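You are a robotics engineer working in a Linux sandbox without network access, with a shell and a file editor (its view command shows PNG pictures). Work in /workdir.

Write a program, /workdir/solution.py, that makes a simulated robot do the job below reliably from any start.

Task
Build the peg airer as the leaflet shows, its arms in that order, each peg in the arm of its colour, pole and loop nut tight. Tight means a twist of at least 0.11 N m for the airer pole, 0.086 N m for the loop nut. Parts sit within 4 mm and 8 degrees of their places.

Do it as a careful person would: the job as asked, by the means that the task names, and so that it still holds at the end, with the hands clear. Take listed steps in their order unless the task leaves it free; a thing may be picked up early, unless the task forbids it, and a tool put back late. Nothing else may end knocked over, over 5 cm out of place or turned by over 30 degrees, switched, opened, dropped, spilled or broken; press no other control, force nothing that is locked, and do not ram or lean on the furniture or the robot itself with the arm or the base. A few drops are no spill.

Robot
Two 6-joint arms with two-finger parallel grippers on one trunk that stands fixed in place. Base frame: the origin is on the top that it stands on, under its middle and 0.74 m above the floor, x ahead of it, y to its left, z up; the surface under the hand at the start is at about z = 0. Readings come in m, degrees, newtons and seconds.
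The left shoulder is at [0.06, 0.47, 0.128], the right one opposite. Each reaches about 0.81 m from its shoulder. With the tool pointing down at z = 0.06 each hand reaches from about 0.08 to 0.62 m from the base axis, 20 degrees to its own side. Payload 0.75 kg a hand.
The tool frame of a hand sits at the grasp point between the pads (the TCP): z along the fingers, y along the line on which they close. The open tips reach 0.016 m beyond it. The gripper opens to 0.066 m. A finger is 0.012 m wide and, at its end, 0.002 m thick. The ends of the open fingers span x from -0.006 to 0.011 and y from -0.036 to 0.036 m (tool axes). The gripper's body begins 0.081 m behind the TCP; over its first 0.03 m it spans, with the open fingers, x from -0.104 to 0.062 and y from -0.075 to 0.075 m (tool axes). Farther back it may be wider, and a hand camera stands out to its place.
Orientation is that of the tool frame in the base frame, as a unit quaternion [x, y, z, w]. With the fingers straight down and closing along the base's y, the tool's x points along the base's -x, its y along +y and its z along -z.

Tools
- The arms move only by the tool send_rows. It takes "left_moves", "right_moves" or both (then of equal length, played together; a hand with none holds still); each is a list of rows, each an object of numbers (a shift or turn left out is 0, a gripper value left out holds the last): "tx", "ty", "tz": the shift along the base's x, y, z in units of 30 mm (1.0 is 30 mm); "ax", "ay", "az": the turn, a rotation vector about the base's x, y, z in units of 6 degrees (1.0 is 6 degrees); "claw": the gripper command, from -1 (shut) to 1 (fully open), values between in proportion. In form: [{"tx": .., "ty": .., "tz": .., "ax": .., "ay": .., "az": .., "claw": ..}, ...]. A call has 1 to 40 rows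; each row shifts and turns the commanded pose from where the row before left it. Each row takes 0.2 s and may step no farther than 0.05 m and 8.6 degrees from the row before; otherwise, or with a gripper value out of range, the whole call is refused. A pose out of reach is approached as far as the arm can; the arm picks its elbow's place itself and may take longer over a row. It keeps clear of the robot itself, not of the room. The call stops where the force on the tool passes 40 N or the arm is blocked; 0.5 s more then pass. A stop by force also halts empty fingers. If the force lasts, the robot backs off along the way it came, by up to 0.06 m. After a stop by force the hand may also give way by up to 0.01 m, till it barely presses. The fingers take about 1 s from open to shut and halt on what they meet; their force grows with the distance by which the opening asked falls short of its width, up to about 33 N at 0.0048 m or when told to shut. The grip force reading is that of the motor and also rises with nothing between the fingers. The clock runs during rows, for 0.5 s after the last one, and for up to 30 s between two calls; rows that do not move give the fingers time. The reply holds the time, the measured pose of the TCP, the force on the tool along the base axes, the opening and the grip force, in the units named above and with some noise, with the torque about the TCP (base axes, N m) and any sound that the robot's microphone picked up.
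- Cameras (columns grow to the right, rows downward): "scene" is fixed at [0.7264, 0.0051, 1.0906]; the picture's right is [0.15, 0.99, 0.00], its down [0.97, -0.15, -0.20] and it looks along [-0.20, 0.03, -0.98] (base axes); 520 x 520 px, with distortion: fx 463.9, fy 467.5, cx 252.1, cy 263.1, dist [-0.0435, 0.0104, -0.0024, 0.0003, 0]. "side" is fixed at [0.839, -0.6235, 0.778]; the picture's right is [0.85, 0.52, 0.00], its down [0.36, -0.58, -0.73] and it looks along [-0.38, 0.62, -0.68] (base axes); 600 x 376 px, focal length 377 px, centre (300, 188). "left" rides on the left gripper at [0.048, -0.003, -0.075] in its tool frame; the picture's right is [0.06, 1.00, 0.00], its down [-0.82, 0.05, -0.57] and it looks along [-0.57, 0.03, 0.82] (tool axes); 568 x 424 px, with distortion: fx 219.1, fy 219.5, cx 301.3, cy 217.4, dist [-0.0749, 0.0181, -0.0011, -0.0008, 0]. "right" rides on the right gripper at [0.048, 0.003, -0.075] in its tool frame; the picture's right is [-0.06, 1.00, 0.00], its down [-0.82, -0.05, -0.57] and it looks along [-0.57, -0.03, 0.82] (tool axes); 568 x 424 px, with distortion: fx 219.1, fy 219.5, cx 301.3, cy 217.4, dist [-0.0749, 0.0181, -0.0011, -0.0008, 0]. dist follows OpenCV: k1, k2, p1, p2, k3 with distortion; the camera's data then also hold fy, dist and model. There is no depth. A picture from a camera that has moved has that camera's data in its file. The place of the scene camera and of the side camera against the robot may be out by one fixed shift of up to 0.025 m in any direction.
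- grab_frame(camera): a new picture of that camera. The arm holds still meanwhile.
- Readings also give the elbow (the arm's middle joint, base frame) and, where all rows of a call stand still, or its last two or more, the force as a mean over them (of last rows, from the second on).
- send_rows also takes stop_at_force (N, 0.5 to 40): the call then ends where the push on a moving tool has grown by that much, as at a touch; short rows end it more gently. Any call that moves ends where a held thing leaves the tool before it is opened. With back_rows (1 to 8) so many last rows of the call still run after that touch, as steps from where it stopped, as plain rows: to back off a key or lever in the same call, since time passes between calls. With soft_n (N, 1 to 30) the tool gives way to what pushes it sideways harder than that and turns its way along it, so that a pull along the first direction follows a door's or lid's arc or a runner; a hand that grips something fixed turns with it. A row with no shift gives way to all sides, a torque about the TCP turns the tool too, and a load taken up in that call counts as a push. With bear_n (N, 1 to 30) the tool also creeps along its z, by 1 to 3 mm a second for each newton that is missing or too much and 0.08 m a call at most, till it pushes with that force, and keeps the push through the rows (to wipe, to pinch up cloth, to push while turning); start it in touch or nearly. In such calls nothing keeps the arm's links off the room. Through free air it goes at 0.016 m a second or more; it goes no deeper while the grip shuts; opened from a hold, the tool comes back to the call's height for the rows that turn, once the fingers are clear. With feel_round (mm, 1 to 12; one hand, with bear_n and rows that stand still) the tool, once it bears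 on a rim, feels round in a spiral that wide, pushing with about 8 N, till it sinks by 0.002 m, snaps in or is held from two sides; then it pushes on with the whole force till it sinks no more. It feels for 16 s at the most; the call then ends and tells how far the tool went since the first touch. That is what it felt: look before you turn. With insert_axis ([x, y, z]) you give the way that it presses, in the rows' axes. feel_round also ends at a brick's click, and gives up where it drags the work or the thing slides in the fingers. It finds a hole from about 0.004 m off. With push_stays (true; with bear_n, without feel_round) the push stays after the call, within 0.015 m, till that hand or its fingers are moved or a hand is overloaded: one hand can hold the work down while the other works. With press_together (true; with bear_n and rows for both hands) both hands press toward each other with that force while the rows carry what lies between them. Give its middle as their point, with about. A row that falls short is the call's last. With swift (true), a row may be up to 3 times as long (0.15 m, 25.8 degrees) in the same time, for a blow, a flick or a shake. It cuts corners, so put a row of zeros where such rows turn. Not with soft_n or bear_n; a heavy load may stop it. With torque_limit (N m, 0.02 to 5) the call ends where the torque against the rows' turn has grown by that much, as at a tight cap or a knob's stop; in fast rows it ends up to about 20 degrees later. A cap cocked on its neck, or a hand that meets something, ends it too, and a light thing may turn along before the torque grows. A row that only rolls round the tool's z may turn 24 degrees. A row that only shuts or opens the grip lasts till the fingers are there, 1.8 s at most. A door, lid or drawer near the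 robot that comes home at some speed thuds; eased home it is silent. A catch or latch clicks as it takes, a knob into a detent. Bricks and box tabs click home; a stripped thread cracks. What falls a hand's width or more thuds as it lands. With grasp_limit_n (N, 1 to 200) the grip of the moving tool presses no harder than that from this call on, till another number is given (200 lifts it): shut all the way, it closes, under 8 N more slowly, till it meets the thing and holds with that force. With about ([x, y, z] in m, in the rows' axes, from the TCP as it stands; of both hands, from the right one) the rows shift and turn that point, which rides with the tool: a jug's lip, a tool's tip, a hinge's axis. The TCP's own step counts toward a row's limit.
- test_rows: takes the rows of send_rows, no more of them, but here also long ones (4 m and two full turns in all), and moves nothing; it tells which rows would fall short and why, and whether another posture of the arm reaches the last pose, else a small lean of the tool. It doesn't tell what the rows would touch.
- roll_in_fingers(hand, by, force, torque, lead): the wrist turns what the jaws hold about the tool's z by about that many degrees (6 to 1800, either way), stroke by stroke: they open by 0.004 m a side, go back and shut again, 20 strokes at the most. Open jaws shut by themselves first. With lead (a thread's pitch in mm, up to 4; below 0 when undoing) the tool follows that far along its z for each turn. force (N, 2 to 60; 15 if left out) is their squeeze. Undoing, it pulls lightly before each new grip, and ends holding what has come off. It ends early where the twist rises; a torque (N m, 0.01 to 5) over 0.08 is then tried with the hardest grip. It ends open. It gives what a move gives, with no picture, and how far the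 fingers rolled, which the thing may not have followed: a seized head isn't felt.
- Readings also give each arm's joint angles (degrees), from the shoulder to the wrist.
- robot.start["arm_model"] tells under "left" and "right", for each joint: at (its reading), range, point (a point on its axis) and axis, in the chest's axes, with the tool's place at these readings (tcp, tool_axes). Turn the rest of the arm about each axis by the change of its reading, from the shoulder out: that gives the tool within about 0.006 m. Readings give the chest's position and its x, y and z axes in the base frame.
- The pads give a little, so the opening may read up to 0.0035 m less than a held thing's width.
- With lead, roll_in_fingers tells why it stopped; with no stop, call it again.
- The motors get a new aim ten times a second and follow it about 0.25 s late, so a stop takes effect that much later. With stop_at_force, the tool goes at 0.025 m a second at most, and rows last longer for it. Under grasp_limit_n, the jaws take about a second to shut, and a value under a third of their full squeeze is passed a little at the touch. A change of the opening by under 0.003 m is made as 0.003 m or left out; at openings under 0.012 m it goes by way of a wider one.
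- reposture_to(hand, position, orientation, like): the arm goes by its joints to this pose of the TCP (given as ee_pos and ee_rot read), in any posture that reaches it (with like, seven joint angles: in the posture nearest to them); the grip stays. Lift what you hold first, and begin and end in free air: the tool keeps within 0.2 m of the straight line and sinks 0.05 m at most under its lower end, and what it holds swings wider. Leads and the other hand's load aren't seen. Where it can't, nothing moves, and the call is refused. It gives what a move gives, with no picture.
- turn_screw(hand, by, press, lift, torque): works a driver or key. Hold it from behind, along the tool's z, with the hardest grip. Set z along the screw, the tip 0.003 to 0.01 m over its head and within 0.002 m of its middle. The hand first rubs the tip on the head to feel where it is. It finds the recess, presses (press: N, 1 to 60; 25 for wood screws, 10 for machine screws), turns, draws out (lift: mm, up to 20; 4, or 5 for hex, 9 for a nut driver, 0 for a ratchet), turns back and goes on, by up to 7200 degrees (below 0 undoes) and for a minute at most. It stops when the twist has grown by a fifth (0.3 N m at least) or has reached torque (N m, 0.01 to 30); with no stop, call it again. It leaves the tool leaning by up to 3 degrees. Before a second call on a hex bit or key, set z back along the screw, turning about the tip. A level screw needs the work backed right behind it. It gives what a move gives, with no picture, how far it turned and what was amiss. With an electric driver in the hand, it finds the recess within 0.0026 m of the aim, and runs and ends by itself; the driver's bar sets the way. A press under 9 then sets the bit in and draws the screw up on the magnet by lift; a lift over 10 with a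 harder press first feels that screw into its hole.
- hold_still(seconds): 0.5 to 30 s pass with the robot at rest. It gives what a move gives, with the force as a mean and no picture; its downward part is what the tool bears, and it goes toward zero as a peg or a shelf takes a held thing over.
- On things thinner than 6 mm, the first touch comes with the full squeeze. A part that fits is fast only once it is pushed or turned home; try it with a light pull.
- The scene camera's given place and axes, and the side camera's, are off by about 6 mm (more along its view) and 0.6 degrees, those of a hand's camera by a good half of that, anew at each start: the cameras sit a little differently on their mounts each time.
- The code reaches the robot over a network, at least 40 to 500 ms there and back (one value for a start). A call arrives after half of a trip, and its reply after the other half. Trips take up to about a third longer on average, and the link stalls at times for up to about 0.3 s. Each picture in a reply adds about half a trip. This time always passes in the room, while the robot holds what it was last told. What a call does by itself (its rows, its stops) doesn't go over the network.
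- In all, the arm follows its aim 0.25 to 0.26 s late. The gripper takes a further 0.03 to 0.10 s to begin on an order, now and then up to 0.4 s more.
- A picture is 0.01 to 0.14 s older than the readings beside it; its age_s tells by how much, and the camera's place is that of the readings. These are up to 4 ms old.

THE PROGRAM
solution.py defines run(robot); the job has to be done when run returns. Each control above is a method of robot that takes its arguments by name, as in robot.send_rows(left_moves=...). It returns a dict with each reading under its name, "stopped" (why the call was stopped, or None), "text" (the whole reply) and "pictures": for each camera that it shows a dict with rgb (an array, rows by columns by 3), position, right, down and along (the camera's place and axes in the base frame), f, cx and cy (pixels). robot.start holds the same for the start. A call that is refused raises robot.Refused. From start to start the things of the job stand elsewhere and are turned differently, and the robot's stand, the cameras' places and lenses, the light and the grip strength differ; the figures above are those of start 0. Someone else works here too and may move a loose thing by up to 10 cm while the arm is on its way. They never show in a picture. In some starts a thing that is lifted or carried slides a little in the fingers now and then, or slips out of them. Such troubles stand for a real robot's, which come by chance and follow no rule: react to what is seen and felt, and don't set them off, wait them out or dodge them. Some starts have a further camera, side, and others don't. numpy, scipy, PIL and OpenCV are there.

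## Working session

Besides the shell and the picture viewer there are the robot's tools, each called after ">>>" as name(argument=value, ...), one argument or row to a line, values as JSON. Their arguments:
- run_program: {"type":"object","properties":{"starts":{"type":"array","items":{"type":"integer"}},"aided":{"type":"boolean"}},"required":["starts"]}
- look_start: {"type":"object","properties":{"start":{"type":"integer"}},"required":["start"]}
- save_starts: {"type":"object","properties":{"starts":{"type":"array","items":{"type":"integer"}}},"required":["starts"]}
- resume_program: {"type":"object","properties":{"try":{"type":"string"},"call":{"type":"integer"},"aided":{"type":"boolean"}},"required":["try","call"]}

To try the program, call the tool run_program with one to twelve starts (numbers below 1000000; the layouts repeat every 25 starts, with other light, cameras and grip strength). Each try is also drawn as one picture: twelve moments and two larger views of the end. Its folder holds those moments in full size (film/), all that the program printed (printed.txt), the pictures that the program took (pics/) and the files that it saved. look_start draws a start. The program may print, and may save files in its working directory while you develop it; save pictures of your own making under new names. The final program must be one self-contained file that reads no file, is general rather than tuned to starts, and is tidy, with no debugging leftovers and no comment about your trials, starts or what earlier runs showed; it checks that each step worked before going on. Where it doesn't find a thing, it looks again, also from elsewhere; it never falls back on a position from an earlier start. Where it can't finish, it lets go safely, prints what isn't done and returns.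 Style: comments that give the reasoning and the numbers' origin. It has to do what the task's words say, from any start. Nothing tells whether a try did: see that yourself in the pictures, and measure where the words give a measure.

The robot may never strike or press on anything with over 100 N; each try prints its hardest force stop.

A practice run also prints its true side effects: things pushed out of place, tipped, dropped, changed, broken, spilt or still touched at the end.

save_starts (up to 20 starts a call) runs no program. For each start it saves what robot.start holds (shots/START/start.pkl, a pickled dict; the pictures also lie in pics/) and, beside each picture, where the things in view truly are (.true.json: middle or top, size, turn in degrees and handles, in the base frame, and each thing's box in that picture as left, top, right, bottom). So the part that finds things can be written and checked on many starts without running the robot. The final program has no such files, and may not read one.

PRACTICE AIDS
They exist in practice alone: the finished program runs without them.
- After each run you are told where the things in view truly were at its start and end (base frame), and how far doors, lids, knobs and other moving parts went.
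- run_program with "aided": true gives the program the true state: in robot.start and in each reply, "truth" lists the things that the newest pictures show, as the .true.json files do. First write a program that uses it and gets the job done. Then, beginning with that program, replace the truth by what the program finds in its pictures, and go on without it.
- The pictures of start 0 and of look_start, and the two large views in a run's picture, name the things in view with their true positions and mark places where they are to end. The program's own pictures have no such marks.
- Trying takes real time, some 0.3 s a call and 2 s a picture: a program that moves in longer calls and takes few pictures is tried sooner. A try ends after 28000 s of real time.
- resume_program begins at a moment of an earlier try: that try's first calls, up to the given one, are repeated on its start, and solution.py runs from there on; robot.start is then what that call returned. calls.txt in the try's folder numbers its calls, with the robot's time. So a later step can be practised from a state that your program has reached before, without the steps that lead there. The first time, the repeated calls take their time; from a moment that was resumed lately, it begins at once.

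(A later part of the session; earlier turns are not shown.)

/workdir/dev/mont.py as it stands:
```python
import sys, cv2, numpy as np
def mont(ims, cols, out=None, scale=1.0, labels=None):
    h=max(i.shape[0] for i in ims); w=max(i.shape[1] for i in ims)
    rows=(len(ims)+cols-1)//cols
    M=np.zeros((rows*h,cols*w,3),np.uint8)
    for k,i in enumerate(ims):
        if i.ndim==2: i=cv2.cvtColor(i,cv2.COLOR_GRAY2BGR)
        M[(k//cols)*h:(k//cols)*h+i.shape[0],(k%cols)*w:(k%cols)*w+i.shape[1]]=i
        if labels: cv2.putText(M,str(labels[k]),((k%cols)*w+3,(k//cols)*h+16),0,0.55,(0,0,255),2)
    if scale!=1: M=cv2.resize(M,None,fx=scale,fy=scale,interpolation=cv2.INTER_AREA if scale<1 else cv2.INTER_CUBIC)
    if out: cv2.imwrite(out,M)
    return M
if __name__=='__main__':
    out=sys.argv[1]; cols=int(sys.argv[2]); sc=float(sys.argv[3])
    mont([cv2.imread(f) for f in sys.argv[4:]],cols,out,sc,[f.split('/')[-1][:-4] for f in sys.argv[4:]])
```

```bash
cd /workdir && cat src/d_shapes.py; cat dev/hooks.py dev/mk.sh dev/ed.py; ls runs | tail -12
```

```text
# ---------------------------------------------------------------- shapes

def joined(pieces):
    """Pieces of outline as four arrays: points, tangents and the normals of the two faces that meet there."""
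    return [np.concatenate(column) for column in zip(*[np.broadcast_arrays(*piece) for piece in pieces])]


def spaced(length, pitch=5 * MM):
    """Fractions along an edge, as a column, that keep off its corners."""
    n = int(np.clip(length / pitch, 3, 24))
    return np.arange(1, n + 1)[:, None] / (n + 1)


def circle(n):
    a = (np.arange(n) + 0.5) * 2 * np.pi / n
    return np.c_[np.cos(a), np.sin(a), np.zeros(n)]


class Round:
    """An upright cylinder, tube or cone; sizes in mm."""

    def __init__(self, radius, low, high, top=None, bore=0, x=0):
        self.radius, self.low, self.high, self.bore, self.middle = radius * MM, low * MM, high * MM, bore * MM, X * x * MM
        self.slope = 0 if top is None else (top - radius) / (high - low)

    def radius_at(self, z):
        return self.radius + self.slope * (z - self.low)

    def distance(self, P):
        out, z = norm(P[..., :2] - self.middle[:2]), P[..., 2]
        d = np.maximum((out - self.radius_at(z)) / np.hypot(1, self.slope), np.maximum(self.low - z, z - self.high))
        return np.maximum(d, self.bore - out) if self.bore else d

    def edges(self, eye):
        U = circle(int(20 + 800 * self.radius))
        pieces = []
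        for z, face in ((self.low, -Z), (self.high, Z)):
            pieces.append((self.middle + U * self.radius_at(z) + Z * z, np.cross(Z, U), unit(U - self.slope * Z), face))
            if self.bore:
                pieces.append((self.middle + U * self.bore + Z * z, np.cross(Z, U), -U, face))
        z = self.low + (self.high - self.low) * spaced(self.high - self.low)
        graze = np.arccos(np.clip(self.radius_at(eye[2]) / norm((eye - self.middle)[:2]), -1, 1)) / DEG
        for side in (1, -1):
            u = rz(bearing(eye - self.middle) + side * graze) @ X
            P = self.middle + u * self.radius_at(z) + Z * z
            normal, bend = unit(u - self.slope * Z), 0.02 * unit(eye - P)
            pieces.append((P, unit(Z + self.slope * u), normal + bend, normal - bend))
        return joined(pieces)


class Metal(Round):
    """A round of bare metal, which has no colour to go by."""


class Block:
    def __init__(self, low, high, axes=np.eye(3)):
        self.middle, self.half, self.axes = np.add(high, low) * MM / 2, np.subtract(high, low) * MM / 2, axes

    def distance(self, P):
        return (abs(P @ self.axes - self.middle) - self.half).max(-1)

    def edges(self, eye):
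        pieces = [(self.middle + self.half * (a * (2 * spaced(2 * a @ self.half) - 1) + i * b + j * c), a, i * b, j * c)
                  for a, b, c in ((X, Y, Z), (Y, Z, X), (Z, X, Y)) for i in (1, -1) for j in (1, -1)]
        return [column @ self.axes.T for column in joined(pieces)]


class Pocket(Block):
    def edges(self, eye):
        P, along, a, b = super().edges(eye)
        mouth = (a + b)[:, 2] > 0
        inward = Z - (a + b)[mouth]
        return P[mouth] - Z * MM, along[mouth], Z + 0.01 * inward, 0.01 * inward - Z


class Loop:
    def __init__(self, radius, wire, height):
        self.radius, self.wire, self.height = radius * MM, wire * MM, height * MM

    def distance(self, P):
        return np.hypot(np.hypot(P[..., 0], P[..., 2] - self.height) - self.radius, P[..., 1]) - self.wire

    def edges(self, eye):
        U = circle(32)[:, [0, 2, 1]]
        core, along = U * self.radius + Z * self.height, np.cross(Y, U)
        sight = unit(eye - core)
        return joined([(core + self.wire * n, along, n + 0.1 * sight, n - 0.1 * sight)
                       for n in (unit(np.cross(along, sight)), unit(np.cross(sight, along)))])


def rim(x, y):
    return [Block((-a, b - 4, 0), (a, b, 7), rz(turn)) for a, b, turn in ((x, y, 0), (y, x, 90), (x, y, 180), (y, x, 270))]


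SHAPES = {
    'foot': ([Round(68, 0, 10.7)], [Round(68, 10.7, 21, top=16), Round(4, 21, 32)]),
    'pole': ([Round(11, 0, 90.5), Metal(6, 90, 139), Metal(3.8, 139, 151.5)], []),
    'hub': ([Round(36, 0, 24)] + [Pocket((15.35, -5, -1), (29.3, 5, 25), rz(72 * k)) for k in range(5)],
            [Round(11.3, 24, 37)]),
    'arm': ([Block((-6.5, -6, 18), (115, 6, 32)), Block((-6.5, -4.5, 0), (6.5, 4.5, 18)),
             Round(14.6, 18, 32, bore=10.2, x=127.5)], []),
    'disc': ([Round(26.3, 0, 12)], []),
    'nut': ([Round(13, 0, 14), Loop(14.6, 3.6, 31)], []),
    'peg': ([Round(13, 64.5, 75), Round(9.5, 50, 64.5), Round(4.3, 0, 50, top=7)], []),
    'parts tray': ([Block((-135, -120, 0), (135, 120, 4)), Block((-120, -110, 68), (-85, 110, 74))] + rim(135, 120),
                   [Block((-120, y, 0), (-85, y + 6, 70)) for y in (-110, 104)]),
    'arm tray': ([Block((-135, -120, 0), (135, 120, 4))] + rim(135, 120),
                 [Block((-122, y, 0), (100, y + 8, 24)) for y in (-44, 36)]),
    'canopy': ([Round(165, 134, 160), Round(157, 83, 134, bore=143), Round(68, 0, 20), Round(20, 20, 210)], []),
    'leaflet': ([Block((-210, 0, -8), (210, 303, 0))], []),
}


class Body:
    def __init__(self, kind, colour, T=None):
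        self.kind, self.colour, self.T, self.strayed = kind, colour, T, False
        self.drawn, unseen = SHAPES[kind]
        self.solids = [solid for solid in self.drawn + unseen if not isinstance(solid, Pocket)]
        self.points = np.concatenate([solid.edges(X + Z)[0][::2] for solid in self.solids])

    def __str__(self):
        return f'{self.colour} {self.kind}'

    def distance(self, P):
        P = apply(inv(self.T), P)
        return np.min([solid.distance(P) for solid in self.solids], 0)

    def outline(self, view, others=()):
        """The points of the outline that the view can show, and the way out of the body at each."""
        eye, R = view.T[:3, 3], self.T[:3, :3]
        edges = [solid.edges(apply(inv(self.T), eye)) for solid in self.drawn]
        mouth, metal = [np.concatenate([np.full(len(e[0]), isinstance(s, sort)) for s, e in zip(self.drawn, edges)])
                        for sort in (Pocket, Metal)]
        P, along, a, b = [column @ R.T for column in joined(edges)]
        P += self.T[:3, 3]
        sight = unit(eye - P)
        out = unit(np.cross(along, sight))
        out *= np.sign(np.sum(out * (a + b), 1))[:, None]
        keep = (np.sum(a * sight, 1) * np.sum(b * sight, 1) < 0) & view.shows(view.project(P))
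        keep &= ~metal | (norm(eye - P) < 0.09)
        P, along, out, sight, mouth, metal = [column[keep] for column in (P, along, out, sight, mouth, metal)]
        beside = (P + 0.3 * MM * np.where(mouth[:, None], R[:, 2], out))[:, None]
        ray = sight[:, None] * (np.r_[0:4, 4:40:3, 40:160:6] * MM)[:, None]
        keep = (self.distance(beside + ray).min(1) > 0) & (mouth | (self.distance(beside - ray).min(1) > 0))
        for other in others:
            if other is not self and norm(other.T[:3, 3] - self.T[:3, 3]) < 0.25:
                keep &= other.distance(beside + ray[:, 4:]).min(1) > 0
        return P[keep], along[keep], out[keep], metal[keep]


def edge_search(view, uv, normal, colour, metal, reach):
    steps = np.arange(-reach - 2, reach + 2.1, 0.5)
    line = uv[:, None] + normal[:, None] * steps[:, None]
    profile = np.mean([view.colours(line + k * normal[:, None, ::-1] * [-1, 1]) for k in (-1, 0, 1)], 0)
    change = norm(profile[:, 2:] - profile[:, :-2])[:, 2:-2]
    like = likeness(colour, profile, graded=True)
    before, here, after, steps = change[:, :-2], change[:, 1:-1], change[:, 2:], steps[4:-4]
    fading = np.where(metal[:, None], 0.5, np.clip(like[:, :-8] - like[:, 8:], 0, 1))
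    worth = (here >= before) * (here > after) * here / (here + 10) * fading
    pick = np.arange(len(uv)), (worth * np.exp(-0.5 * (steps / reach) ** 2)).argmax(1)
    bulge = np.maximum(2 * here - before - after, 1e-6)
    return steps[pick[1]] + 0.25 * np.clip((after - before) / bulge, -1, 1)[pick], worth[pick]


def fit(bodies, views, spread, others=(), pivot=None, reaches=(8, 5, 3, 2)):
    starts = [body.T for body in bodies]
    pivot = frame(starts[0][:3, 3]) if pivot is None else pivot
    spread = np.array(spread) * np.repeat([MM, DEG], 3)
    x = np.zeros(6)
    for reach in reaches:
        rows, misses, worths = [np.zeros((0, 6))], [[]], [[]]
        for body, view in itertools.product(bodies, views):
            P, along, out, metal = body.outline(view, others)
            if len(P) < 5:
                continue
            uv = view.project(P)
            slope = (view.project(P[:, None] + np.eye(3) * 1e-4) - uv[:, None]) / 1e-4
            normal = unit(np.einsum('ni,nij->nj', along, slope))[:, ::-1] * [-1, 1]
            pull = np.einsum('nij,nj->ni', slope, normal)
            side = np.sign(np.sum(pull * out, 1))[:, None]
            miss, worth = edge_search(view, uv, normal * side, body.colour, metal, reach)
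            rows.append(side * np.c_[pull @ pivot[:3, :3], np.cross(P - pivot[:3, 3], pull) @ pivot[:3, :3]] * spread)
            misses.append(miss)
            worths.append(worth)
        J, miss, worth = np.concatenate(rows), np.concatenate(misses), np.concatenate(worths)
        step = np.zeros(6)
        for _ in range(5):
            weight = worth / (1 + ((miss - J @ step) / (reach / 4)) ** 2)
            step = np.linalg.solve(J.T @ (J * weight[:, None]) + 2 * np.eye(6), J.T @ (weight * miss) - 2 * x)
        x += step
        for body, start in zip(bodies, starts):
            body.T = pivot @ twist(x * spread) @ inv(pivot) @ start
    ST['n'] = len(miss)
    return np.sum((abs(miss - J @ step) < 1.2) & (worth > 0.08)) / (len(miss) + 5)

import pickle, traceback, time
np.set_printoptions(precision=4, suppress=True, linewidth=400)
DBG=[]; LOG=[]; REC=[]; ST={'clock':0,'truth':{},'G':np.eye(4),'pic':0}
def note(*a):
    s=' '.join(' '.join(str(np.round(x,1 if isinstance(x,np.ndarray) and abs(x).max()>1 else 2) if isinstance(x,(np.ndarray,float)) else x).split()) for x in a)
    LOG.append(f"{ST['clock']:.0f} c{len(REC)} p{ST['pic']} {s}")
MID={'arm':(.068,0,.016),'peg':(0,0,.038),'foot':(0,0,.016),'hub':(0,0,.0185),'disc':(0,0,.006),'nut':(0,0,.025),'pole':(0,0,.076),'parts tray':(0,0,.037),'arm tray':(0,0,.012)}
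def true_of(b): return next((t for n,t in ST['truth'].items() if n.endswith(b.kind) and (b.colour not in COLOURS or b.colour in n)),None)
def spy(tag,b):
    if tag=='survey':
        B=[t for t in b.scene.things if t.kind in MID and 'tray' not in t.kind and true_of(t)]
        if B:
            P=np.array([apply(t.T,MID[t.kind]) for t in B])[:,:2]; Q=np.array([true_of(t)['centre'] for t in B])[:,:2]
            p,q=P.mean(0),Q.mean(0); R=rz(np.angle(np.sum(((Q-q)@[1,1j])*np.conj((P-p)@[1,1j])))/DEG); ST['G']=frame(np.r_[q,0]-R@np.r_[p,0],R)
        return
    t=true_of(b)
    if t and t['pic']==ST['pic']: LOG[-1]+=f" | err {((apply(ST['G']@b.T,MID[b.kind])-t['centre'])/MM).round(1).tolist()} tilt {np.arccos(min(b.T[2,2],1))/DEG:.0f}/{t['tilt']}"
class Recorder:
    def __init__(s,robot): s.r=robot; s.start=robot.start; s.Refused=robot.Refused; s.first=s.strip(robot.start)
    def strip(s,r): return {**r,'pictures':{c:{k:v for k,v in p.items() if k!='rgb'} for c,p in r.get('pictures',{}).items()}}
    def __getattr__(s,n):
        def f(**k):
            t0=time.time(); r=getattr(s.r,n)(**k); r['wall']=(t0,time.time(),time.process_time()); REC.append((n,k,s.strip(r))); ST['clock']=r.get('clock',ST['clock'])
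            if n=='grab_frame':
                ST['pic']+=1
                for t in r.get('truth',()): ST['truth'][t['name']]=dict(t,pic=ST['pic'])
            for key in r:
                if 'sound' in key or 'heard' in key: note('SOUND',r[key])
            if ST['clock']>LIMIT: raise RuntimeError('time limit')
            return r
        return f
LIMIT=3000
plain_run=run
def run(robot):
    rec=Recorder(robot)
    try: plain_run(rec)
    except Exception: note(traceback.format_exc()); print(traceback.format_exc()[-300:])
    open('log.txt','w').write('\n'.join(LOG)+'\n'); pickle.dump((rec.first,REC),open('rec.pkl','wb'))
    print([l.split(' ',3)[3] for l in LOG if 'TROUBLE' in l][:4])
#!/bin/sh
cd /workdir; cat src/*.py dev/hooks.py > solution.py; [ -n "$1" ] && echo "LIMIT=$1" >> solution.py; python3 -c "import solution"
def sub(f,a,b,n=1):
    f='/workdir/'+f; s=open(f).read(); assert s.count(a)>=1,(f,a); open(f,'w').write(s.replace(a,b) if n==0 else s.replace(a,b,n))
def cut(f,a,b,new):
    f='/workdir/'+f; s=open(f).read(); i=s.index(a); j=s.index(b,i) if b else len(s); open(f,'w').write(s[:i]+new+s[j:])
A,B,C,D,E,F,G=['src/'+n+'.py' for n in ('a_core','b_view','c_calib','d_shapes','e_find','f_plan','g_job')]
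031_start104
031_start107
031_start110
031_start118
032_start128
032_start131
032_start133
032_start145
033_start128
033_start133
033_start144
033_start145
```

```bash
cd /workdir && awk '/mount white nut/{f=1} f' runs/033_start144/log.txt | cut -c1-260 | grep -v "settle\|    axis" | head -120
```

```text
753 c487 p79 mount white nut
753 c487 p79 direct white nut 5.24 10 (0.008, False) 0 False
763 c490 p80 refit white nut [0.88] 54 [-1.4 0.4 0. -0. -0. 0.6] | err [-0.6, 0.3, 0.7] tilt 0/0
768 c493 p80 grip white nut 24.5
777 c497 p81 refit white nut [0.66, 0.61, 0.46] 43 [-0.2 0.3 -1.1 0.4 -0.2 0.1] | err [0.9, -0.2, 0.3] tilt 1/0
777 c497 p81 refit slate disc [0.42] 35 [ 0.65 0.55 0.01 0. -0. -0.01] | err [0.3, -0.4, -1.1] tilt 0/0
779 c499 p82 refit white nut [0.67, 0.61, 0.59] 46 [ 0.24 0.03 -0.44 0.33 -0.14 0.09] | err [1.0, -0.0, 0.3] tilt 1/1
779 c499 p82 refit slate disc [0.44] 67 [ 0.6 1. 0. 0. -0. -0. ] | err [0.2, 0.1, -1.1] tilt 0/0
785 c507 p82 seat 6 [0.6, 0.1, -4.8] [0.2, 0.1, -4.9, 0.0] floor -6.0
786 c509 p83 refit white nut [0.79, 0.74, 0.65] 46 [-0.22 -0.15 0.04 -0.35 0.43 -0.18] | err [1.1, -0.1, 1.0] tilt 1/0
786 c509 p83 height 7.03
793 c514 p84 votes 0 39.0 39.0
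793 c514 p84 refit airer [0.61] 330 [-0.16 0.16 0. 0. 0. 0.01] | err [-0.3, -0.5, 1.9] tilt 0/2
793 c514 p84 refit red arm [0.92] 80 [-0.6 -0.4 -1.8 0.2 1.3 0.2] | err [1.0, -0.5, -1.3] tilt 1/2
793 c514 p84 refit yellow arm [0.86] 94 [ 0.2 -1.7 -1.2 -1. -0.1 0.7] | err [0.1, -0.3, -0.0] tilt 1/2
793 c514 p84 refit pink arm [0.84] 62 [ 1.3 0.2 -1. 1.2 -0.5 -0.5] | err [0.3, -0.4, -0.6] tilt 1/2
793 c514 p84 refit white nut [0.92] 55 [ 1. -0.3 4.8 0.5 0.4 0.4] | err [1.4, -0.6, -1.3] tilt 1/0
796 c517 p85 votes 0 37.0 37.0
796 c517 p85 refit airer [0.57] 326 [-0.13 0.12 0. 0. 0. 0.05] | err [-0.3, -0.4, 1.9] tilt 0/2
796 c517 p85 refit red arm [0.88] 80 [-0.6 -0.3 -1.8 0.1 1.1 0.1] | err [0.8, -0.4, -1.1] tilt 1/2
796 c517 p85 refit yellow arm [0.86] 92 [ 0.4 -1.6 -1.2 -1. 0.1 0.7] | err [0.2, -0.0, -0.2] tilt 1/2
796 c517 p85 refit pink arm [0.85] 69 [ 1.5 0.3 -1. 1. -0.4 -0.7] | err [0.3, -0.2, -0.3] tilt 1/2
796 c517 p85 refit white nut [0.92] 55 [ 0.9 -0.4 5.1 0.2 0.6 -1.4] | err [1.3, -0.5, -1.0] tilt 1/0
796 c518 p86 refit white nut [0.62] 53 [ 2.1 -1.2 0.1 0. 0. 1.7] | err [2.3, -1.1, -6.0] tilt 0/0
806 c526 p86 stroke 23.0 [-1.8 -0.3 0.3] [0.08, -0.03, 0.03, 0.06]
807 c527 p86 axis [ 1.6 -1.4]
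815 c533 p86 stroke 23.0 [-0.83 -1. 0.39] [0.04, 0.05, 0.02, 0.06]
817 c534 p86 axis [ 1.5 -1.7]
826 c541 p86 stroke 23.0 [-0.29 -0.1 -0.11] [0.01, 0.03, -0.02, -0.02]
828 c542 p86 axis [ 1.5 -1.6]
836 c548 p86 stroke 23.0 [-0.5 -0.39 -0.64] [0.01, 0.03, 0.02, 0.04]
838 c549 p86 axis [ 1.5 -1.6]
845 c555 p86 stroke 23.0 [-0.1 -0.3 -2.2] [-0.02, 0.02, 0.02, 0.02]
847 c556 p86 axis [ 1.6 -1.6]
857 c564 p86 stroke 23.8 [0.09 0.05 0.27] [0.01, 0.01, 0.01, 0.04]
858 c565 p86 axis [ 1.7 -1.5]
866 c571 p86 stroke 23.8 [-0.29 -0.23 -0.27] [0.03, 0.0, -0.01, 0.01]
868 c572 p86 axis [ 1.7 -1.6]
875 c578 p86 stroke 23.4 [-0.4 -0.2 -2. ] [0.05, 0.03, -0.01, 0.0]
877 c579 p86 axis [ 1.7 -1.6]
885 c585 p86 stroke 23.4 [-0.2 -0.1 -2. ] [0.04, -0.01, 0.02, -0.03]
887 c586 p86 axis [ 1.7 -1.5]
896 c593 p86 stroke 24.1 [-0.16 -0.04 -0.7 ] [0.0, -0.01, 0.01, 0.05]
896 c594 p86 axis [ 1.6 -1.5]
905 c600 p86 stroke 23.8 [-0.4 -0.3 -1.7] [0.04, 0.01, 0.02, 0.02]
907 c601 p86 axis [ 1.6 -1.5]
917 c609 p86 stroke 24.1 [-0.1 -0.1 -1.7] [0.02, 0.06, 0.05, 0.01]
919 c610 p86 axis [ 1.6 -1.5]
924 c614 p86 stroke 25.2 [0.85 0.67 0.22] [0.45, 0.52]
930 c619 p87 votes -2 41.0 37.67
930 c619 p87 refit airer [0.83] 355 [ 3.3 -1.5 0. 0. 0. -1.4] | err [0.8, -0.9, -0.1] tilt 0/0
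930 c619 p87 refit red arm [0.88] 54 [-0.17 -0.44 0.06 -0.98 0.16 0.24] | err [0.9, -0.3, 0.4] tilt 1/0
930 c619 p87 refit yellow arm [0.86] 32 [ 0.4 -0.4 -0.8 -1. -0.3 -0.3] | err [0.9, -1.0, -1.4] tilt 1/0
930 c619 p87 refit blue arm [0.94] 94 [ 0.5 -0.3 -0.4 -1.1 1. -0.4] | err [1.1, -0.6, 0.8] tilt 1/0
930 c619 p87 refit pink arm [0.88] 84 [ 0.34 0.28 -0.56 -0.98 -0.73 0.03] | err [0.9, -0.4, 0.3] tilt 1/0
930 c619 p87 refit white nut [0.67] 47 [ 3.2 -1. 1.3 0.1 0.8 0.6] | err [0.6, 0.2, 1.2] tilt 1/0
930 c619 p87 mount red peg
930 c619 p87 direct red peg 6.76 56 (0.008, False) 0 False
939 c622 p88 refit red peg [0.56] 20 [-1.3 3.6 -0.1 -0. -0. -0. ] | err [-0.9, 4.6, 3.4] tilt 3/0
945 c626 p88 grip red peg 24.5
954 c630 p89 refit red peg [0.48, 0.38, 0.15] 64 [-0.9 0.3 2.2 -0.8 -0.3 1.2] | err [0.3, 0.7, 2.2] tilt 1/2
954 c630 p89 refit red arm [0.7] 15 [ 0.68 -0.77 0.65 0.04 0.03 -0. ] | err [1.6, -1.2, 0.6] tilt 0/0
957 c633 p90 refit red peg [0.61, 0.56, 0.43] 48 [-0.2 -0.1 2.1 -0. 0.9 0.1] | err [0.9, 0.2, 1.5] tilt 1/1
957 c633 p90 refit red arm [0.6] 48 [ 0.91 0. -0.38 -0.01 0.03 -0.29] | err [1.9, -0.1, -0.4] tilt 0/0
968 c645 p90 seat 11 [4.2, 2.7, -1.5, -3.4, -3.8, -4.2] [-0.2, -0.4, -4.2, 2.0] floor -6.5
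968 c647 p91 refit red peg [0.64, 0.52, 0.21] 52 [ 1.2 -0. -0.4 -0.2 -1.8 0.3] | err [0.5, -0.4, 1.2] tilt 2/0
968 c647 p91 height 9.21
974 c650 p91 press [-30. 40. 60. -50. 45. 61.] 9.01 [-1.3, 4.3, -1.8] [-2.0, 2.6, -2.8] [-2.3, 2.5, -3.3]
976 c652 p92 refit red peg [0.58, 0.51, 0.17] 51 [-0.63 -0.25 -0.66 0.19 0.74 -0.23] | err [0.3, 0.3, 0.3] tilt 1/2
976 c652 p92 refit red arm [0.72, 0.7] 38 [ 0.1 -0. -1.9 0.5 -0.2 3.3] | err [-0.7, -2.5, -1.2] tilt 0/1
976 c652 p92 proud 1.13
982 c657 p93 votes 0 1.0 1.0
982 c657 p93 refit airer [0.23] 8 [-0.05 -0.04 0. 0. 0. -0.29] | err [1.8, -1.9, -0.1] tilt 0/0
982 c657 p93 SEARCH slate foot | err [-0.1, -1.0, 0.0] tilt 0/0
1002 c666 p97 votes -28 99.09 1.0
1002 c666 p97 refit airer [0.87] 1155 [ 0.2 0. 0. 0. 0. -2. ] | err [-0.1, -0.6, 0.0] tilt 0/0
1002 c666 p97 refit red arm [0.84] 143 [-0.31 0.26 -0.16 -0.37 -0.14 -0.21] | err [0.3, -0.6, 0.2] tilt 0/0
1002 c666 p97 refit yellow arm [0.9] 205 [ 1. -0.1 -0.3 -1.2 -1.4 -0. ] | err [0.6, 0.3, -0.1] tilt 2/0
1002 c666 p97 refit green arm [0.83] 187 [-1. 0.3 2. -1.2 1.8 -0.2] | err [-0.5, 0.2, 1.6] tilt 2/0
1002 c666 p97 refit blue arm [0.92] 163 [-0.1 -0.51 -0.85 -0.83 0.61 -0.13] | err [-0.8, -1.2, -0.0] tilt 1/0
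1002 c666 p97 refit pink arm [0.89] 178 [ 0.4 0.3 -1. -1.1 -0.3 -0.1] | err [0.1, 0.0, 0.2] tilt 1/0
1002 c666 p97 refit red peg [0.68] 89 [-1.9 -2.8 0.9 1.2 -1. 0.1] | err [0.4, 0.8, 0.4] tilt 2/1
1002 c666 p97 mount yellow peg
1002 c666 p97 direct yellow peg 2.83 32 (0.008, False) 0 False
1012 c669 p98 refit yellow peg [0.73] 66 [ 0.49 -0.04 -0.06 -0.06 0.04 -0.01] | err [0.5, -0.3, -1.3] tilt 0/0
1016 c672 p98 grip yellow peg 24.5
1022 c676 p99 refit yellow peg [0.55, 0.46, 0.3] 59 [-1.3 -0.1 -1.1 0.2 2.3 -0.2] | err [-0.3, -0.0, -0.3] tilt 3/0
1022 c676 p99 refit yellow arm [0.64] 78 [ 0.52 0.96 0.71 -0.07 -0.06 -0.16] | err [0.3, 1.2, 0.7] tilt 0/0
1026 c679 p100 refit yellow peg [0.62, 0.61, 0.2] 46 [ 0.4 0.1 0.1 0.1 -3.4 -0. ] | err [0.9, -0.5, 0.2] tilt 3/2
1026 c679 p100 refit yellow arm [0.69] 139 [ 0.6 1. 0.4 -0. -0.1 -0. ] | err [0.4, 1.1, 0.3] tilt 0/0
1036 c690 p100 seat 8 [2.1, -0.2, -2.9, -6.0] [0.1, -0.2, -6.1, 0.0] floor -6.5
1037 c692 p101 refit yellow peg [0.65, 0.59, 0.33] 44 [ 0.38 0.02 -0.51 0.04 -0.3 -0.02] | err [0.8, -0.4, -0.3] tilt 1/3
1037 c692 p101 height 8.76
1043 c695 p101 STOP stopped in row 7 (left hand): the force on the tool passed its limit at 40 N (the readings are from after the stop); the commanded pose is now the measured one 
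1044 c696 p101 TROUBLE in press the left arm was stopped
1044 c697 p102 refit yellow peg [0.67, 0.62, 0.31] 50 [-0.02 0.01 -0.03 -0.02 -0.33 0.01] | err [0.9, -0.6, 0.2] tilt 2/2
1044 c697 p102 refit yellow arm [0.71, 0.7] 60 [ 0.3 0.1 -1.9 1. -1.1 3.6] | err [3.4, -1.6, -2.1] tilt 2/1
1044 c697 p102 proud 4.15
1049 c700 p102 STOP stopped in row 3 (left hand): the force on the tool passed its limit at 40 N (the readings are from after the stop); the commanded pose is now the measured one 
1050 c701 p102 TROUBLE in press the left arm was stopped
1050 c702 p103 refit yellow peg [0.67, 0.64, 0.27] 56 [-0.01 0.01 0.02 0.06 0.03 -0.03] | err [0.3, -0.8, 0.0] tilt 2/2
1050 c702 p103 refit yellow arm [0.74, 0.72] 61 [ 0.1 0.1 -0.5 0.2 -0.3 1.5] | err [3.9, -1.8, -3.0] tilt 2/1
1050 c702 p103 proud 4.48
1053 c704 p103 STOP stopped in row 3 (left hand): the force on the tool passed its limit at 40 N (the readings are from after the stop); the commanded pose is now the measured one 
1054 c705 p103 TROUBLE in press the left arm was stopped
1054 c706 p104 refit yellow peg [0.72, 0.65, 0.28] 52 [ 0.04 0.01 -0.16 0.06 0.1 -0.03] | err [0.5, -0.9, -0.2] tilt 2/2
1054 c706 p104 refit yellow arm [0.77, 0.74] 61 [ 0.08 0.16 -0.23 0.06 -0.15 0.59] | err [4.6, -2.3, -3.4] tilt 2/1
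1054 c706 p104 proud 4.49
1061 c711 p105 votes 0 19.0 19.0
1061 c711 p105 refit airer [0.51] 130 [-1.1 0.8 0. 0. 0. 1.3] | err [-0.1, -1.3, 0.0] tilt 0/0
1061 c711 p105 refit red arm [0.64] 59 [ 0.38 -0.02 -0.61 -0.52 -0.47 -0.25] | err [0.8, -0.2, 0.2] tilt 1/0
1061 c711 p105 refit yellow arm [0.55] 64 [ 0.37 0.5 0.82 0.27 -0.57 0.73] | err [0.0, 0.4, 1.5] tilt 1/0
1061 c711 p105 refit red peg [0.79] 43 [ 0.88 0.15 -0.09 -0.85 0.77 -0.02] | err [0.9, -1.4, -0.6] tilt 1/1
1061 c711 p105 refit yellow peg [0.55] 46 [-0.7 0.6 -0.1 -1.6 0.2 0.1] | err [3.3, -2.2, -3.6] tilt 2/2
1061 c711 p105 mount green peg
1061 c711 p105 direct green peg 2.6 8 (0.008, False) 0 False
1068 c714 p106 refit green peg [0.83] 54 [ 0.43 0.37 -0.06 -0.01 -0.01 -0.01] | err [0.2, -0.1, -0.4] tilt 0/0
1074 c718 p106 grip green peg 24.5
1081 c722 p107 refit green peg [0.52, 0.54, 0.46] 51 [-1.9 0.3 2.6 -0.7 0.3 0.1] | err [3.2, -1.1, -3.1] tilt 1/1
1081 c722 p107 refit green arm [0.76] 70 [ 1.5 1.1 0.6 -0.1 0. 0.2] | err [0.5, 1.6, 0.6] tilt 0/0
```

```bash
cd /workdir && cat dev/replay.py dev/pics.py; ls runs/033_start144 runs/033_start144/film; cat src/b_view.py
```

```text
exec(open('/workdir/dev/off.py').read())
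from pics import picfiles
def trace(run):
    "per call: dict(n,name,q,aim,T(nominal),rows,reply)"
    f,R=pickle.load(open(f'runs/{run}/rec.pkl','rb'))[:2]
    A={n:Arm(None,n,f) for n in ('left','right')}; C={n:a.nominal(a.q) for n,a in A.items()}; out=[None]
    for n,k,r in R:
        name=k.get('hand') or k.get('camera') or ('left' if 'left_moves' in k else 'right'); a=A[name]; rows=k.get(name+'_moves',[])
        if n=='reposture_to': C[name]=frame(k['position'],Rotation.from_quat(k['orientation']).as_matrix())
        for w in rows:
            g=lambda *s:np.array([w.get(x,0) for x in s]); C[name]=frame(C[name][:3,3]+g('tx','ty','tz')*.03,Rotation.from_rotvec(g('ax','ay','az')*6*DEG).as_matrix()@C[name][:3,:3])
        if n!='grab_frame': a.read(r)
        out.append(dict(n=n,name=name,q=a.q,aim=a.joints(C[name],.6058),T=a.nominal(a.q),rows=rows,r=r,w=a.width))
    return out
def show(O,i,j):
    for k in range(i,j+1):
        o=O[k]
        if o['n']=='grab_frame': print(k,'pic'); continue
        print(k,f"{o['r']['clock']:.1f}",len(o['rows']),((o['T']-O[j]['T'])[:3,3]/MM).round(1),'dq',(o['q']-O[j]['q']).round(2)[:5],'aim-q',None if o['aim'] is None else (o['aim']-o['q']).round(2)[:5],round(o['w']/MM,1))
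    print('q',O[j]['q'].round())
def views_of(run):
    "all views of a recorded run (index = picture number), with truth in the robot's calibrated frame"
    f,R=pickle.load(open(f'runs/{run}/rec.pkl','rb'))[:2]; F=picfiles(run); rd=lambda f:cv2.imread(f)[:,:,::-1]
    A={n:Arm(None,n,f) for n in ('left','right')}
    for n in A: View(A[n],dict(f['pictures'][n],rgb=rd(f'runs/{run}/pics/000_{n}.png')))
    V=[None]
    for c,(n,k,r) in enumerate(R):
        name=k.get('hand') or k.get('camera') or ('left' if 'left_moves' in k else 'right')
        if n=='grab_frame':
            v=View(A[name],dict(r['pictures'][name],rgb=rd(F[len(V)]))); v.truth={t['name']:t for t in r.get('truth',())}; v.call=c+1; v.k=len(V); V.append(v)
        else: A[name].read(r)
    cf=f'cache/{run}.pkl'
    if not os.path.exists(cf):
        P=calibrate(list(A.values()),V[1:25]); pickle.dump(([a.cal for a in A.values()],P),open(cf,'wb'))
    for a,c in zip(A.values(),pickle.load(open(cf,'rb'))[0]): a.cal=c
    for v in V[1:]: v.place()
    return V
MID={'arm':(.068,0,.016),'peg':(0,0,.038),'foot':(0,0,.016),'hub':(0,0,.0185),'disc':(0,0,.006),'nut':(0,0,.025),'pole':(0,0,.076)}
def true_body(t,G):
    k=t['name'].split()[-1]; c={'foot':'slate','disc':'slate','hub':'white','nut':'white','pole':'white'}.get(k,t['name'].split()[0])
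    if k in MID: return Body(k,c,G@frame(t['centre'],rz(t['yaw']-18*(k=='hub')))@frame(-np.array(MID[k])))
def truth_frame(run,V):
    cf=f'cache/{run}.G'
    if not os.path.exists(cf):
        T={}; [T.update(v.truth) for v in V[1:25]]; P=[];Q=[]
        for n in ('airer foot','airer hub','red airer arm','blue airer arm','loop nut'):
            b=true_body(T[n],np.eye(4)); c=b.T[:2,3]; find(b,V[1:25],[],c-.04,c+.04); P.append(T[n]['centre']); Q.append(apply(b.T,MID[b.kind]))
        pickle.dump(rigid(np.array(P),np.array(Q)),open(cf,'wb'))
    return pickle.load(open(cf,'rb'))
def full_runs(): return sorted(d[5:-8] for d in glob.glob('runs/0[3-9]*/rec.pkl'))
def matches(v,b,others=(),k=3,size=400,centre=None):
    im=cv2.resize(v.rgb[:,:,::-1],None,fx=k,fy=k,interpolation=cv2.INTER_CUBIC)
    P,along,out,*rest=b.outline(v,others); uv=v.project(P); t=unit(v.project(P+along*1e-4)-uv); n=t[:,::-1]*[-1,1]; n*=np.sign(np.sum(n*(v.project(P+out*1e-4)-uv),1))[:,None]
    miss,worth=edge_search(v,uv,n,b.colour,*rest,2)
    for p,m,w in zip(uv,miss,worth): cv2.circle(im,tuple(np.round(((p+.5)*k-.5)*16).astype(int).tolist()),22,(0,0,0) if w<=.08 else (0,255,0) if abs(m)<1.2 else (255,0,255),-1,cv2.LINE_AA,4)
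    return cv2.getRectSubPix(im,(size,size),tuple((((uv.min(0)+uv.max(0))/2+.5)*k).tolist()))
import sys,glob; sys.path.insert(0,'/workdir/dev')
from mont import *
def picfiles(run):
    F=[f for f in glob.glob(f'/workdir/runs/{run}/pics/*.png') if not f.split('/')[-1].startswith('000_')]
    return [None]+sorted(F,key=lambda f:int(f.split('/')[-1].split('_')[0]))
if __name__=='__main__':
    # run crop(x0,y0,x1,y1 or -) scale cols pics...
    run,crop,sc,cols,*ks=sys.argv[1:]; F=picfiles(run)
    c=[0,0,999,999] if crop=='-' else list(map(int,crop.split(',')))
    mont([cv2.resize(cv2.imread(F[int(k)])[c[1]:c[3],c[0]:c[2]],None,fx=float(sc),fy=float(sc),interpolation=cv2.INTER_CUBIC if float(sc)>1 else cv2.INTER_AREA) for k in ks],int(cols),'/workdir/v/a.png',1,ks)
runs/033_start144:
calls.txt
film
film.png
log.txt
pics
printed.txt
rec.pkl
solution.py

runs/033_start144/film:
00_0s.png
01_40s.png
02_83s.png
03_158s.png
04_227s.png
05_318s.png
06_456s.png
07_622s.png
08_850s.png
09_994s.png
10_1162s.png
11_1327s.png


# ---------------------------------------------------------------- pictures

# Corners of one finger in mm: the tool's x, the distance from the pad's face, the tool's z.
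BLADE = np.array([(8, 0.5, 16.5), (8, 3, 16.5), (-1, 0.5, 16), (-1, 3, 16), (20, 7, -37), (20, 22, -37),
                  (-28, 7, -54), (-28, 22, -54), (-25, 8, -70), (20, 8, -70)]) * MM
KNUCKLE = np.array([(x, y, z) for x, z in ((12, -33), (20, -37), (23, -44), (22, -70), (0, -70)) for y in (8, 33)]) * MM


def fingers(corners, width):
    return [(corners + Y * width / 2) * [1, side, 1] for side in (1, -1)]


class View:
    def __init__(self, arm, picture):
        self.arm, self.rgb, self.width = arm, np.ascontiguousarray(picture['rgb']), arm.width
        self.focal = np.array([picture['f'], picture.get('fy', picture['f'])])
        self.centre = np.array([picture['cx'], picture['cy']])
        self.lens = np.array(picture.get('dist', np.zeros(5)), float)
        u, _, v = np.linalg.svd(np.c_[picture['right'], picture['down'], picture['along']])
        given = frame(picture['position'], u @ v)
        before = arm.nominal(arm.q)
        if arm.mount is None:
            arm.mount = inv(before) @ given
        crept = untwist(inv(before) @ given @ inv(arm.mount))
        self.q = arm.q + arm.joint_step(before[:3, :3] @ crept[:3], before[:3, :3] @ crept[3:])
        self.place()
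        dark = self.rgb[(self.clear == 0) & (self.rgb.max(2) < 110) & (self.rgb.max(2) > 20)].mean(0)
        self.gain = np.float32((dark.mean() * np.array([1.04, 1, 0.98]) / dark) ** 0.85)
        self.smooth = cv2.GaussianBlur(self.rgb, (0, 0), 0.6)

    def colours(self, uv):
        return sample(self.smooth, uv) * self.gain

    def shows(self, uv):
        return sample(self.clear, uv) > 0

    def place(self):
        self.T = self.arm.camera(self.q)
        hidden = np.zeros(self.rgb.shape[:2], np.uint8)
        for corners in fingers(BLADE, self.width) + fingers(KNUCKLE, self.width):
            C = apply(inv(self.T) @ self.arm.tool(self.q), corners)
            C = C[cv2.convexHull(np.float32(C[:, :2] / C[:, 2:]), returnPoints=False).ravel()]
            outline = np.linspace(C, np.roll(C, -1, 0), 8, axis=1).reshape(-1, 3)
            cv2.fillPoly(hidden, [np.int32(self.pixels(outline))], 1)
        hidden[0] = hidden[-8:] = hidden[:, 0] = hidden[:, -1] = 1
        self.clear = 1 - cv2.dilate(hidden, np.ones((7, 7)))

    def pixels(self, C):
        x, y = np.moveaxis(C[..., :2] / np.maximum(C[..., 2:], MM), -1, 0)
        k1, k2, p1, p2, k3 = self.lens
        r = np.minimum(x * x + y * y, 5)
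        g = 1 + r * (k1 + r * (k2 + r * k3)) + np.clip(2 * (p1 * y + p2 * x), -0.1, 0.1)
        return np.stack([x * g + p2 * r, y * g + p1 * r], -1) * self.focal + self.centre

    def project(self, P):
        return self.pixels(apply(inv(self.T), P))

    def rays(self, uv):
        K = np.array([[self.focal[0], 0, self.centre[0]], [0, self.focal[1], self.centre[1]], [0, 0, 1]])
        flat = cv2.undistortPointsIter(np.reshape(uv, (-1, 1, 2)).astype(float), K, self.lens, None, None, (1, 20, 0))
        return unit(np.c_[flat[:, 0], np.ones(len(flat))])


def sample(image, uv):
    shape = uv.shape[:-1] + image.shape[2:]
    if not uv.size:
        return np.zeros(shape)
    return cv2.remap(image, np.float32(np.clip(uv, -9, 9999)).reshape(len(uv), -1, 2), None, cv2.INTER_LINEAR).reshape(shape)


COLOURS = ('red', 'yellow', 'green', 'blue', 'pink')
# hue, how strictly it is held to, and the saturations between which a pixel comes to count
HUES = {'red': (0, 4, 0.04, 0.16), 'yellow': (87, 1.2, 0.045, 0.12), 'green': (140, 1.5, 0.02, 0.09),
        'blue': (237, 1.5, 0.085, 0.15), 'pink': (-38, 0.7, 0.002, 0.03), 'slate': (228, 1.2, 0.018, 0.055)}


def likeness(colour, rgb, graded=False):
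    r, g, b = np.moveaxis(rgb + 6, -1, 0)
    u, v = (r - g) / (r + g + b), (g - b) / (r + g + b)
    if colour == 'white':
        return np.maximum(1 + 1.5 * np.log(np.minimum(r, b) / 255) - 4 * np.hypot(u, v), -1)
    if colour == 'grey':
        like = 1.4 - np.hypot(u + 0.012, v + 0.02) / 0.06
        return like if graded else np.clip(like, 0, 1)
    hue, strict, none, full = HUES[colour]
    c, s = float(np.cos(hue * DEG)), float(np.sin(hue * DEG))
    tint = c * u + s * v - strict * abs(c * v - s * u)
    if graded:
        return np.maximum(tint, 0) / full * (r + g + b) / 500
    like = np.clip((tint - none) / (full - none), 0, 1)
    deeper = {'pink': 'red', 'slate': 'blue'}.get(colour)
    return like * (1 - likeness(deeper, rgb)) if deeper else like
```

```bash
cd /workdir && for r in 033_start144 033_start133 033_start145 033_start128; do echo == $r; awk '/mount red peg/{f=1} f' runs/$r/log.txt | grep -E "mount|direct|via|height|press|proud|TROUBLE|SOUND|SEARCH" | cut -c1-170 | grep -v "TROUBLE in press"; done
```

```text
== 033_start144
930 c619 p87 mount red peg
930 c619 p87 direct red peg 6.76 56 (0.008, False) 0 False
968 c647 p91 height 9.21
974 c650 p91 press [-30. 40. 60. -50. 45. 61.] 9.01 [-1.3, 4.3, -1.8] [-2.0, 2.6, -2.8] [-2.3, 2.5, -3.3]
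976 c652 p92 proud 1.13
982 c657 p93 SEARCH slate foot | err [-0.1, -1.0, 0.0] tilt 0/0
1002 c666 p97 mount yellow peg
1002 c666 p97 direct yellow peg 2.83 32 (0.008, False) 0 False
1037 c692 p101 height 8.76
1044 c697 p102 proud 4.15
1050 c702 p103 proud 4.48
1054 c706 p104 proud 4.49
1061 c711 p105 mount green peg
1061 c711 p105 direct green peg 2.6 8 (0.008, False) 0 False
1092 c735 p109 height 5.22
1103 c739 p109 press [-33. 4. 101. 0. 71. -7.] 5.67 [-2.8, -2.0, -0.9] [-2.3, 0.2, -5.0] [-2.8, 5.1, -10.2] [-1.9, 0.1, -9.8]
1104 c741 p110 proud 4.75
1112 c746 p111 proud -5.25
1120 c751 p112 SEARCH red peg
1141 c760 p116 mount blue peg
1141 c760 p116 direct blue peg 4.06 48 (0.008, False) 0 False
1181 c790 p120 height 8.45
1188 c794 p120 press [-38. 11. 102. -55. 63. 95.] 9.5 [-0.3, -0.5, 7.4] [-0.9, 0.8, 1.4] [-0.7, -0.8, 0.1] [-1.2, -0.5, 0.0]
1190 c796 p121 proud 4.65
1197 c800 p121 press [-38. 11. 102. -55. 63. 97.] 3.19 [-0.2, -0.1, 1.6] [-1.0, 0.4, 0.5] [-2.9, 0.3, -0.7] [-3.3, 0.3, -1.2]
1198 c802 p122 proud 4.32
1204 c807 p123 proud 4.26
1211 c812 p124 mount pink peg
1211 c812 p124 direct pink peg 3.23 40 (0.008, False) 0 False
1252 c840 p128 height 9.84
1257 c843 p128 press [-53. 34. 61. 4. 50. -6.] 10.46 [-2.6, 1.4, 2.3] [-2.0, 1.1, 0.4] [-2.5, 1.1, 0.1]
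1259 c845 p129 proud 5.03
1263 c849 p130 proud 4.03
1266 c852 p131 proud 4.58
1296 c871 p135 SEARCH blue peg
== 033_start133
975 c600 p83 mount red peg
975 c600 p83 direct red peg 4.29 48 (0.008, False) 0 False
1024 c632 p87 height 9.52
1031 c637 p88 proud 8.66
1034 c640 p89 proud 9.5
1038 c643 p90 proud 9.36
1046 c648 p91 SEARCH slate foot | err [-0.4, -1.6, 0.0] tilt 0/0
1062 c657 p95 mount yellow peg
1062 c657 p95 direct yellow peg 3.95 32 (0.008, False) 0 False
1110 c686 p99 height 9.24
1117 c691 p100 proud 7.61
1124 c696 p101 proud 7.36
1129 c700 p102 proud 7.64
1136 c705 p103 mount green peg
1136 c705 p103 direct green peg 2.6 8 (0.008, False) 0 False
1178 c732 p107 height 4.47
1190 c736 p107 press [-38. 4. 100. 1. 69. 11.] 4.28 [-1.7, -0.3, -2.0] [-0.7, 2.7, -7.1] [-2.1, 3.9, -11.1] [-0.4, 2.4, -11.0]
1192 c738 p108 proud 7.99
1200 c743 p109 proud 2.57
1209 c748 p110 proud 0.39
1215 c753 p111 SEARCH red peg
1238 c762 p115 mount blue peg
1238 c762 p115 direct blue peg 6.66 72 (0.008, False) 0 False
1262 c773 p117 TROUBLE the airer is not where it was
1265 c775 p117 SEARCH slate foot
1357 c804 p129 TROUBLE the slate foot is nowhere to be seen
1357 c804 p129 SEARCH slate foot
1443 c832 p141 TROUBLE the slate foot is nowhere to be seen
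1443 c832 p141 SEARCH slate foot
1530 c860 p153 TROUBLE the slate foot is nowhere to be seen
1530 c860 p153 SEARCH slate foot
1617 c888 p165 TROUBLE the slate foot is nowhere to be seen
1617 c888 p165 SEARCH slate foot
1704 c916 p177 TROUBLE the slate foot is nowhere to be seen
== 033_start145
887 c563 p90 mount red peg
887 c563 p90 direct red peg 6.98 72 (0.008, False) 0 False
911 c573 p92 TROUBLE the airer is not where it was
913 c575 p92 SEARCH slate foot
1002 c604 p104 TROUBLE the slate foot is nowhere to be seen
1002 c604 p104 SEARCH slate foot
1085 c632 p116 TROUBLE the slate foot is nowhere to be seen
1085 c632 p116 SEARCH slate foot
1168 c660 p128 TROUBLE the slate foot is nowhere to be seen
1168 c660 p128 SEARCH slate foot
1251 c688 p140 TROUBLE the slate foot is nowhere to be seen
1251 c688 p140 SEARCH slate foot
1334 c716 p152 TROUBLE the slate foot is nowhere to be seen
== 033_start128
1111 c679 p93 mount red peg
1111 c679 p93 direct red peg 6.09 48 (0.008, False) 0 False
1160 c712 p97 height 7.72
1167 c717 p98 proud 5.82
1175 c722 p99 proud 9.19
1178 c725 p100 proud 14.61
1178 c725 p100 TROUBLE the red peg did not go in
1182 c727 p100 mount red peg
1185 c729 p101 TROUBLE the airer is not where it was
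1188 c731 p101 SEARCH slate foot
1279 c760 p113 TROUBLE the slate foot is nowhere to be seen
1279 c760 p113 SEARCH slate foot | err [1.1, 5.8, 0.0] tilt 0/0
1297 c769 p117 mount red peg
1347 c804 p120 height 18.3
1354 c809 p121 proud 3.66
1359 c813 p122 proud 2.94
1362 c816 p123 proud 2.73
1365 c817 p123 SOUND thud
1370 c821 p124 SEARCH slate foot | err [-0.4, -1.4, 0.0] tilt 0/0
1386 c830 p128 SEARCH red peg
1408 c839 p132 TROUBLE the red peg is not in its place
1408 c839 p132 mount red peg
1408 c839 p132 TROUBLE the red peg cannot be picked up
1408 c839 p132 mount red peg
1408 c839 p132 SEARCH red peg | err [0.1, -0.3, -0.5] tilt 87/82
1430 c848 p136 TROUBLE the red peg cannot be picked up
```

```bash
cd /workdir && python3 dev/pics.py 033_start144 190,110,420,330 2.2 3 90 91 92 100 101 104
```

```text
(no output)
```

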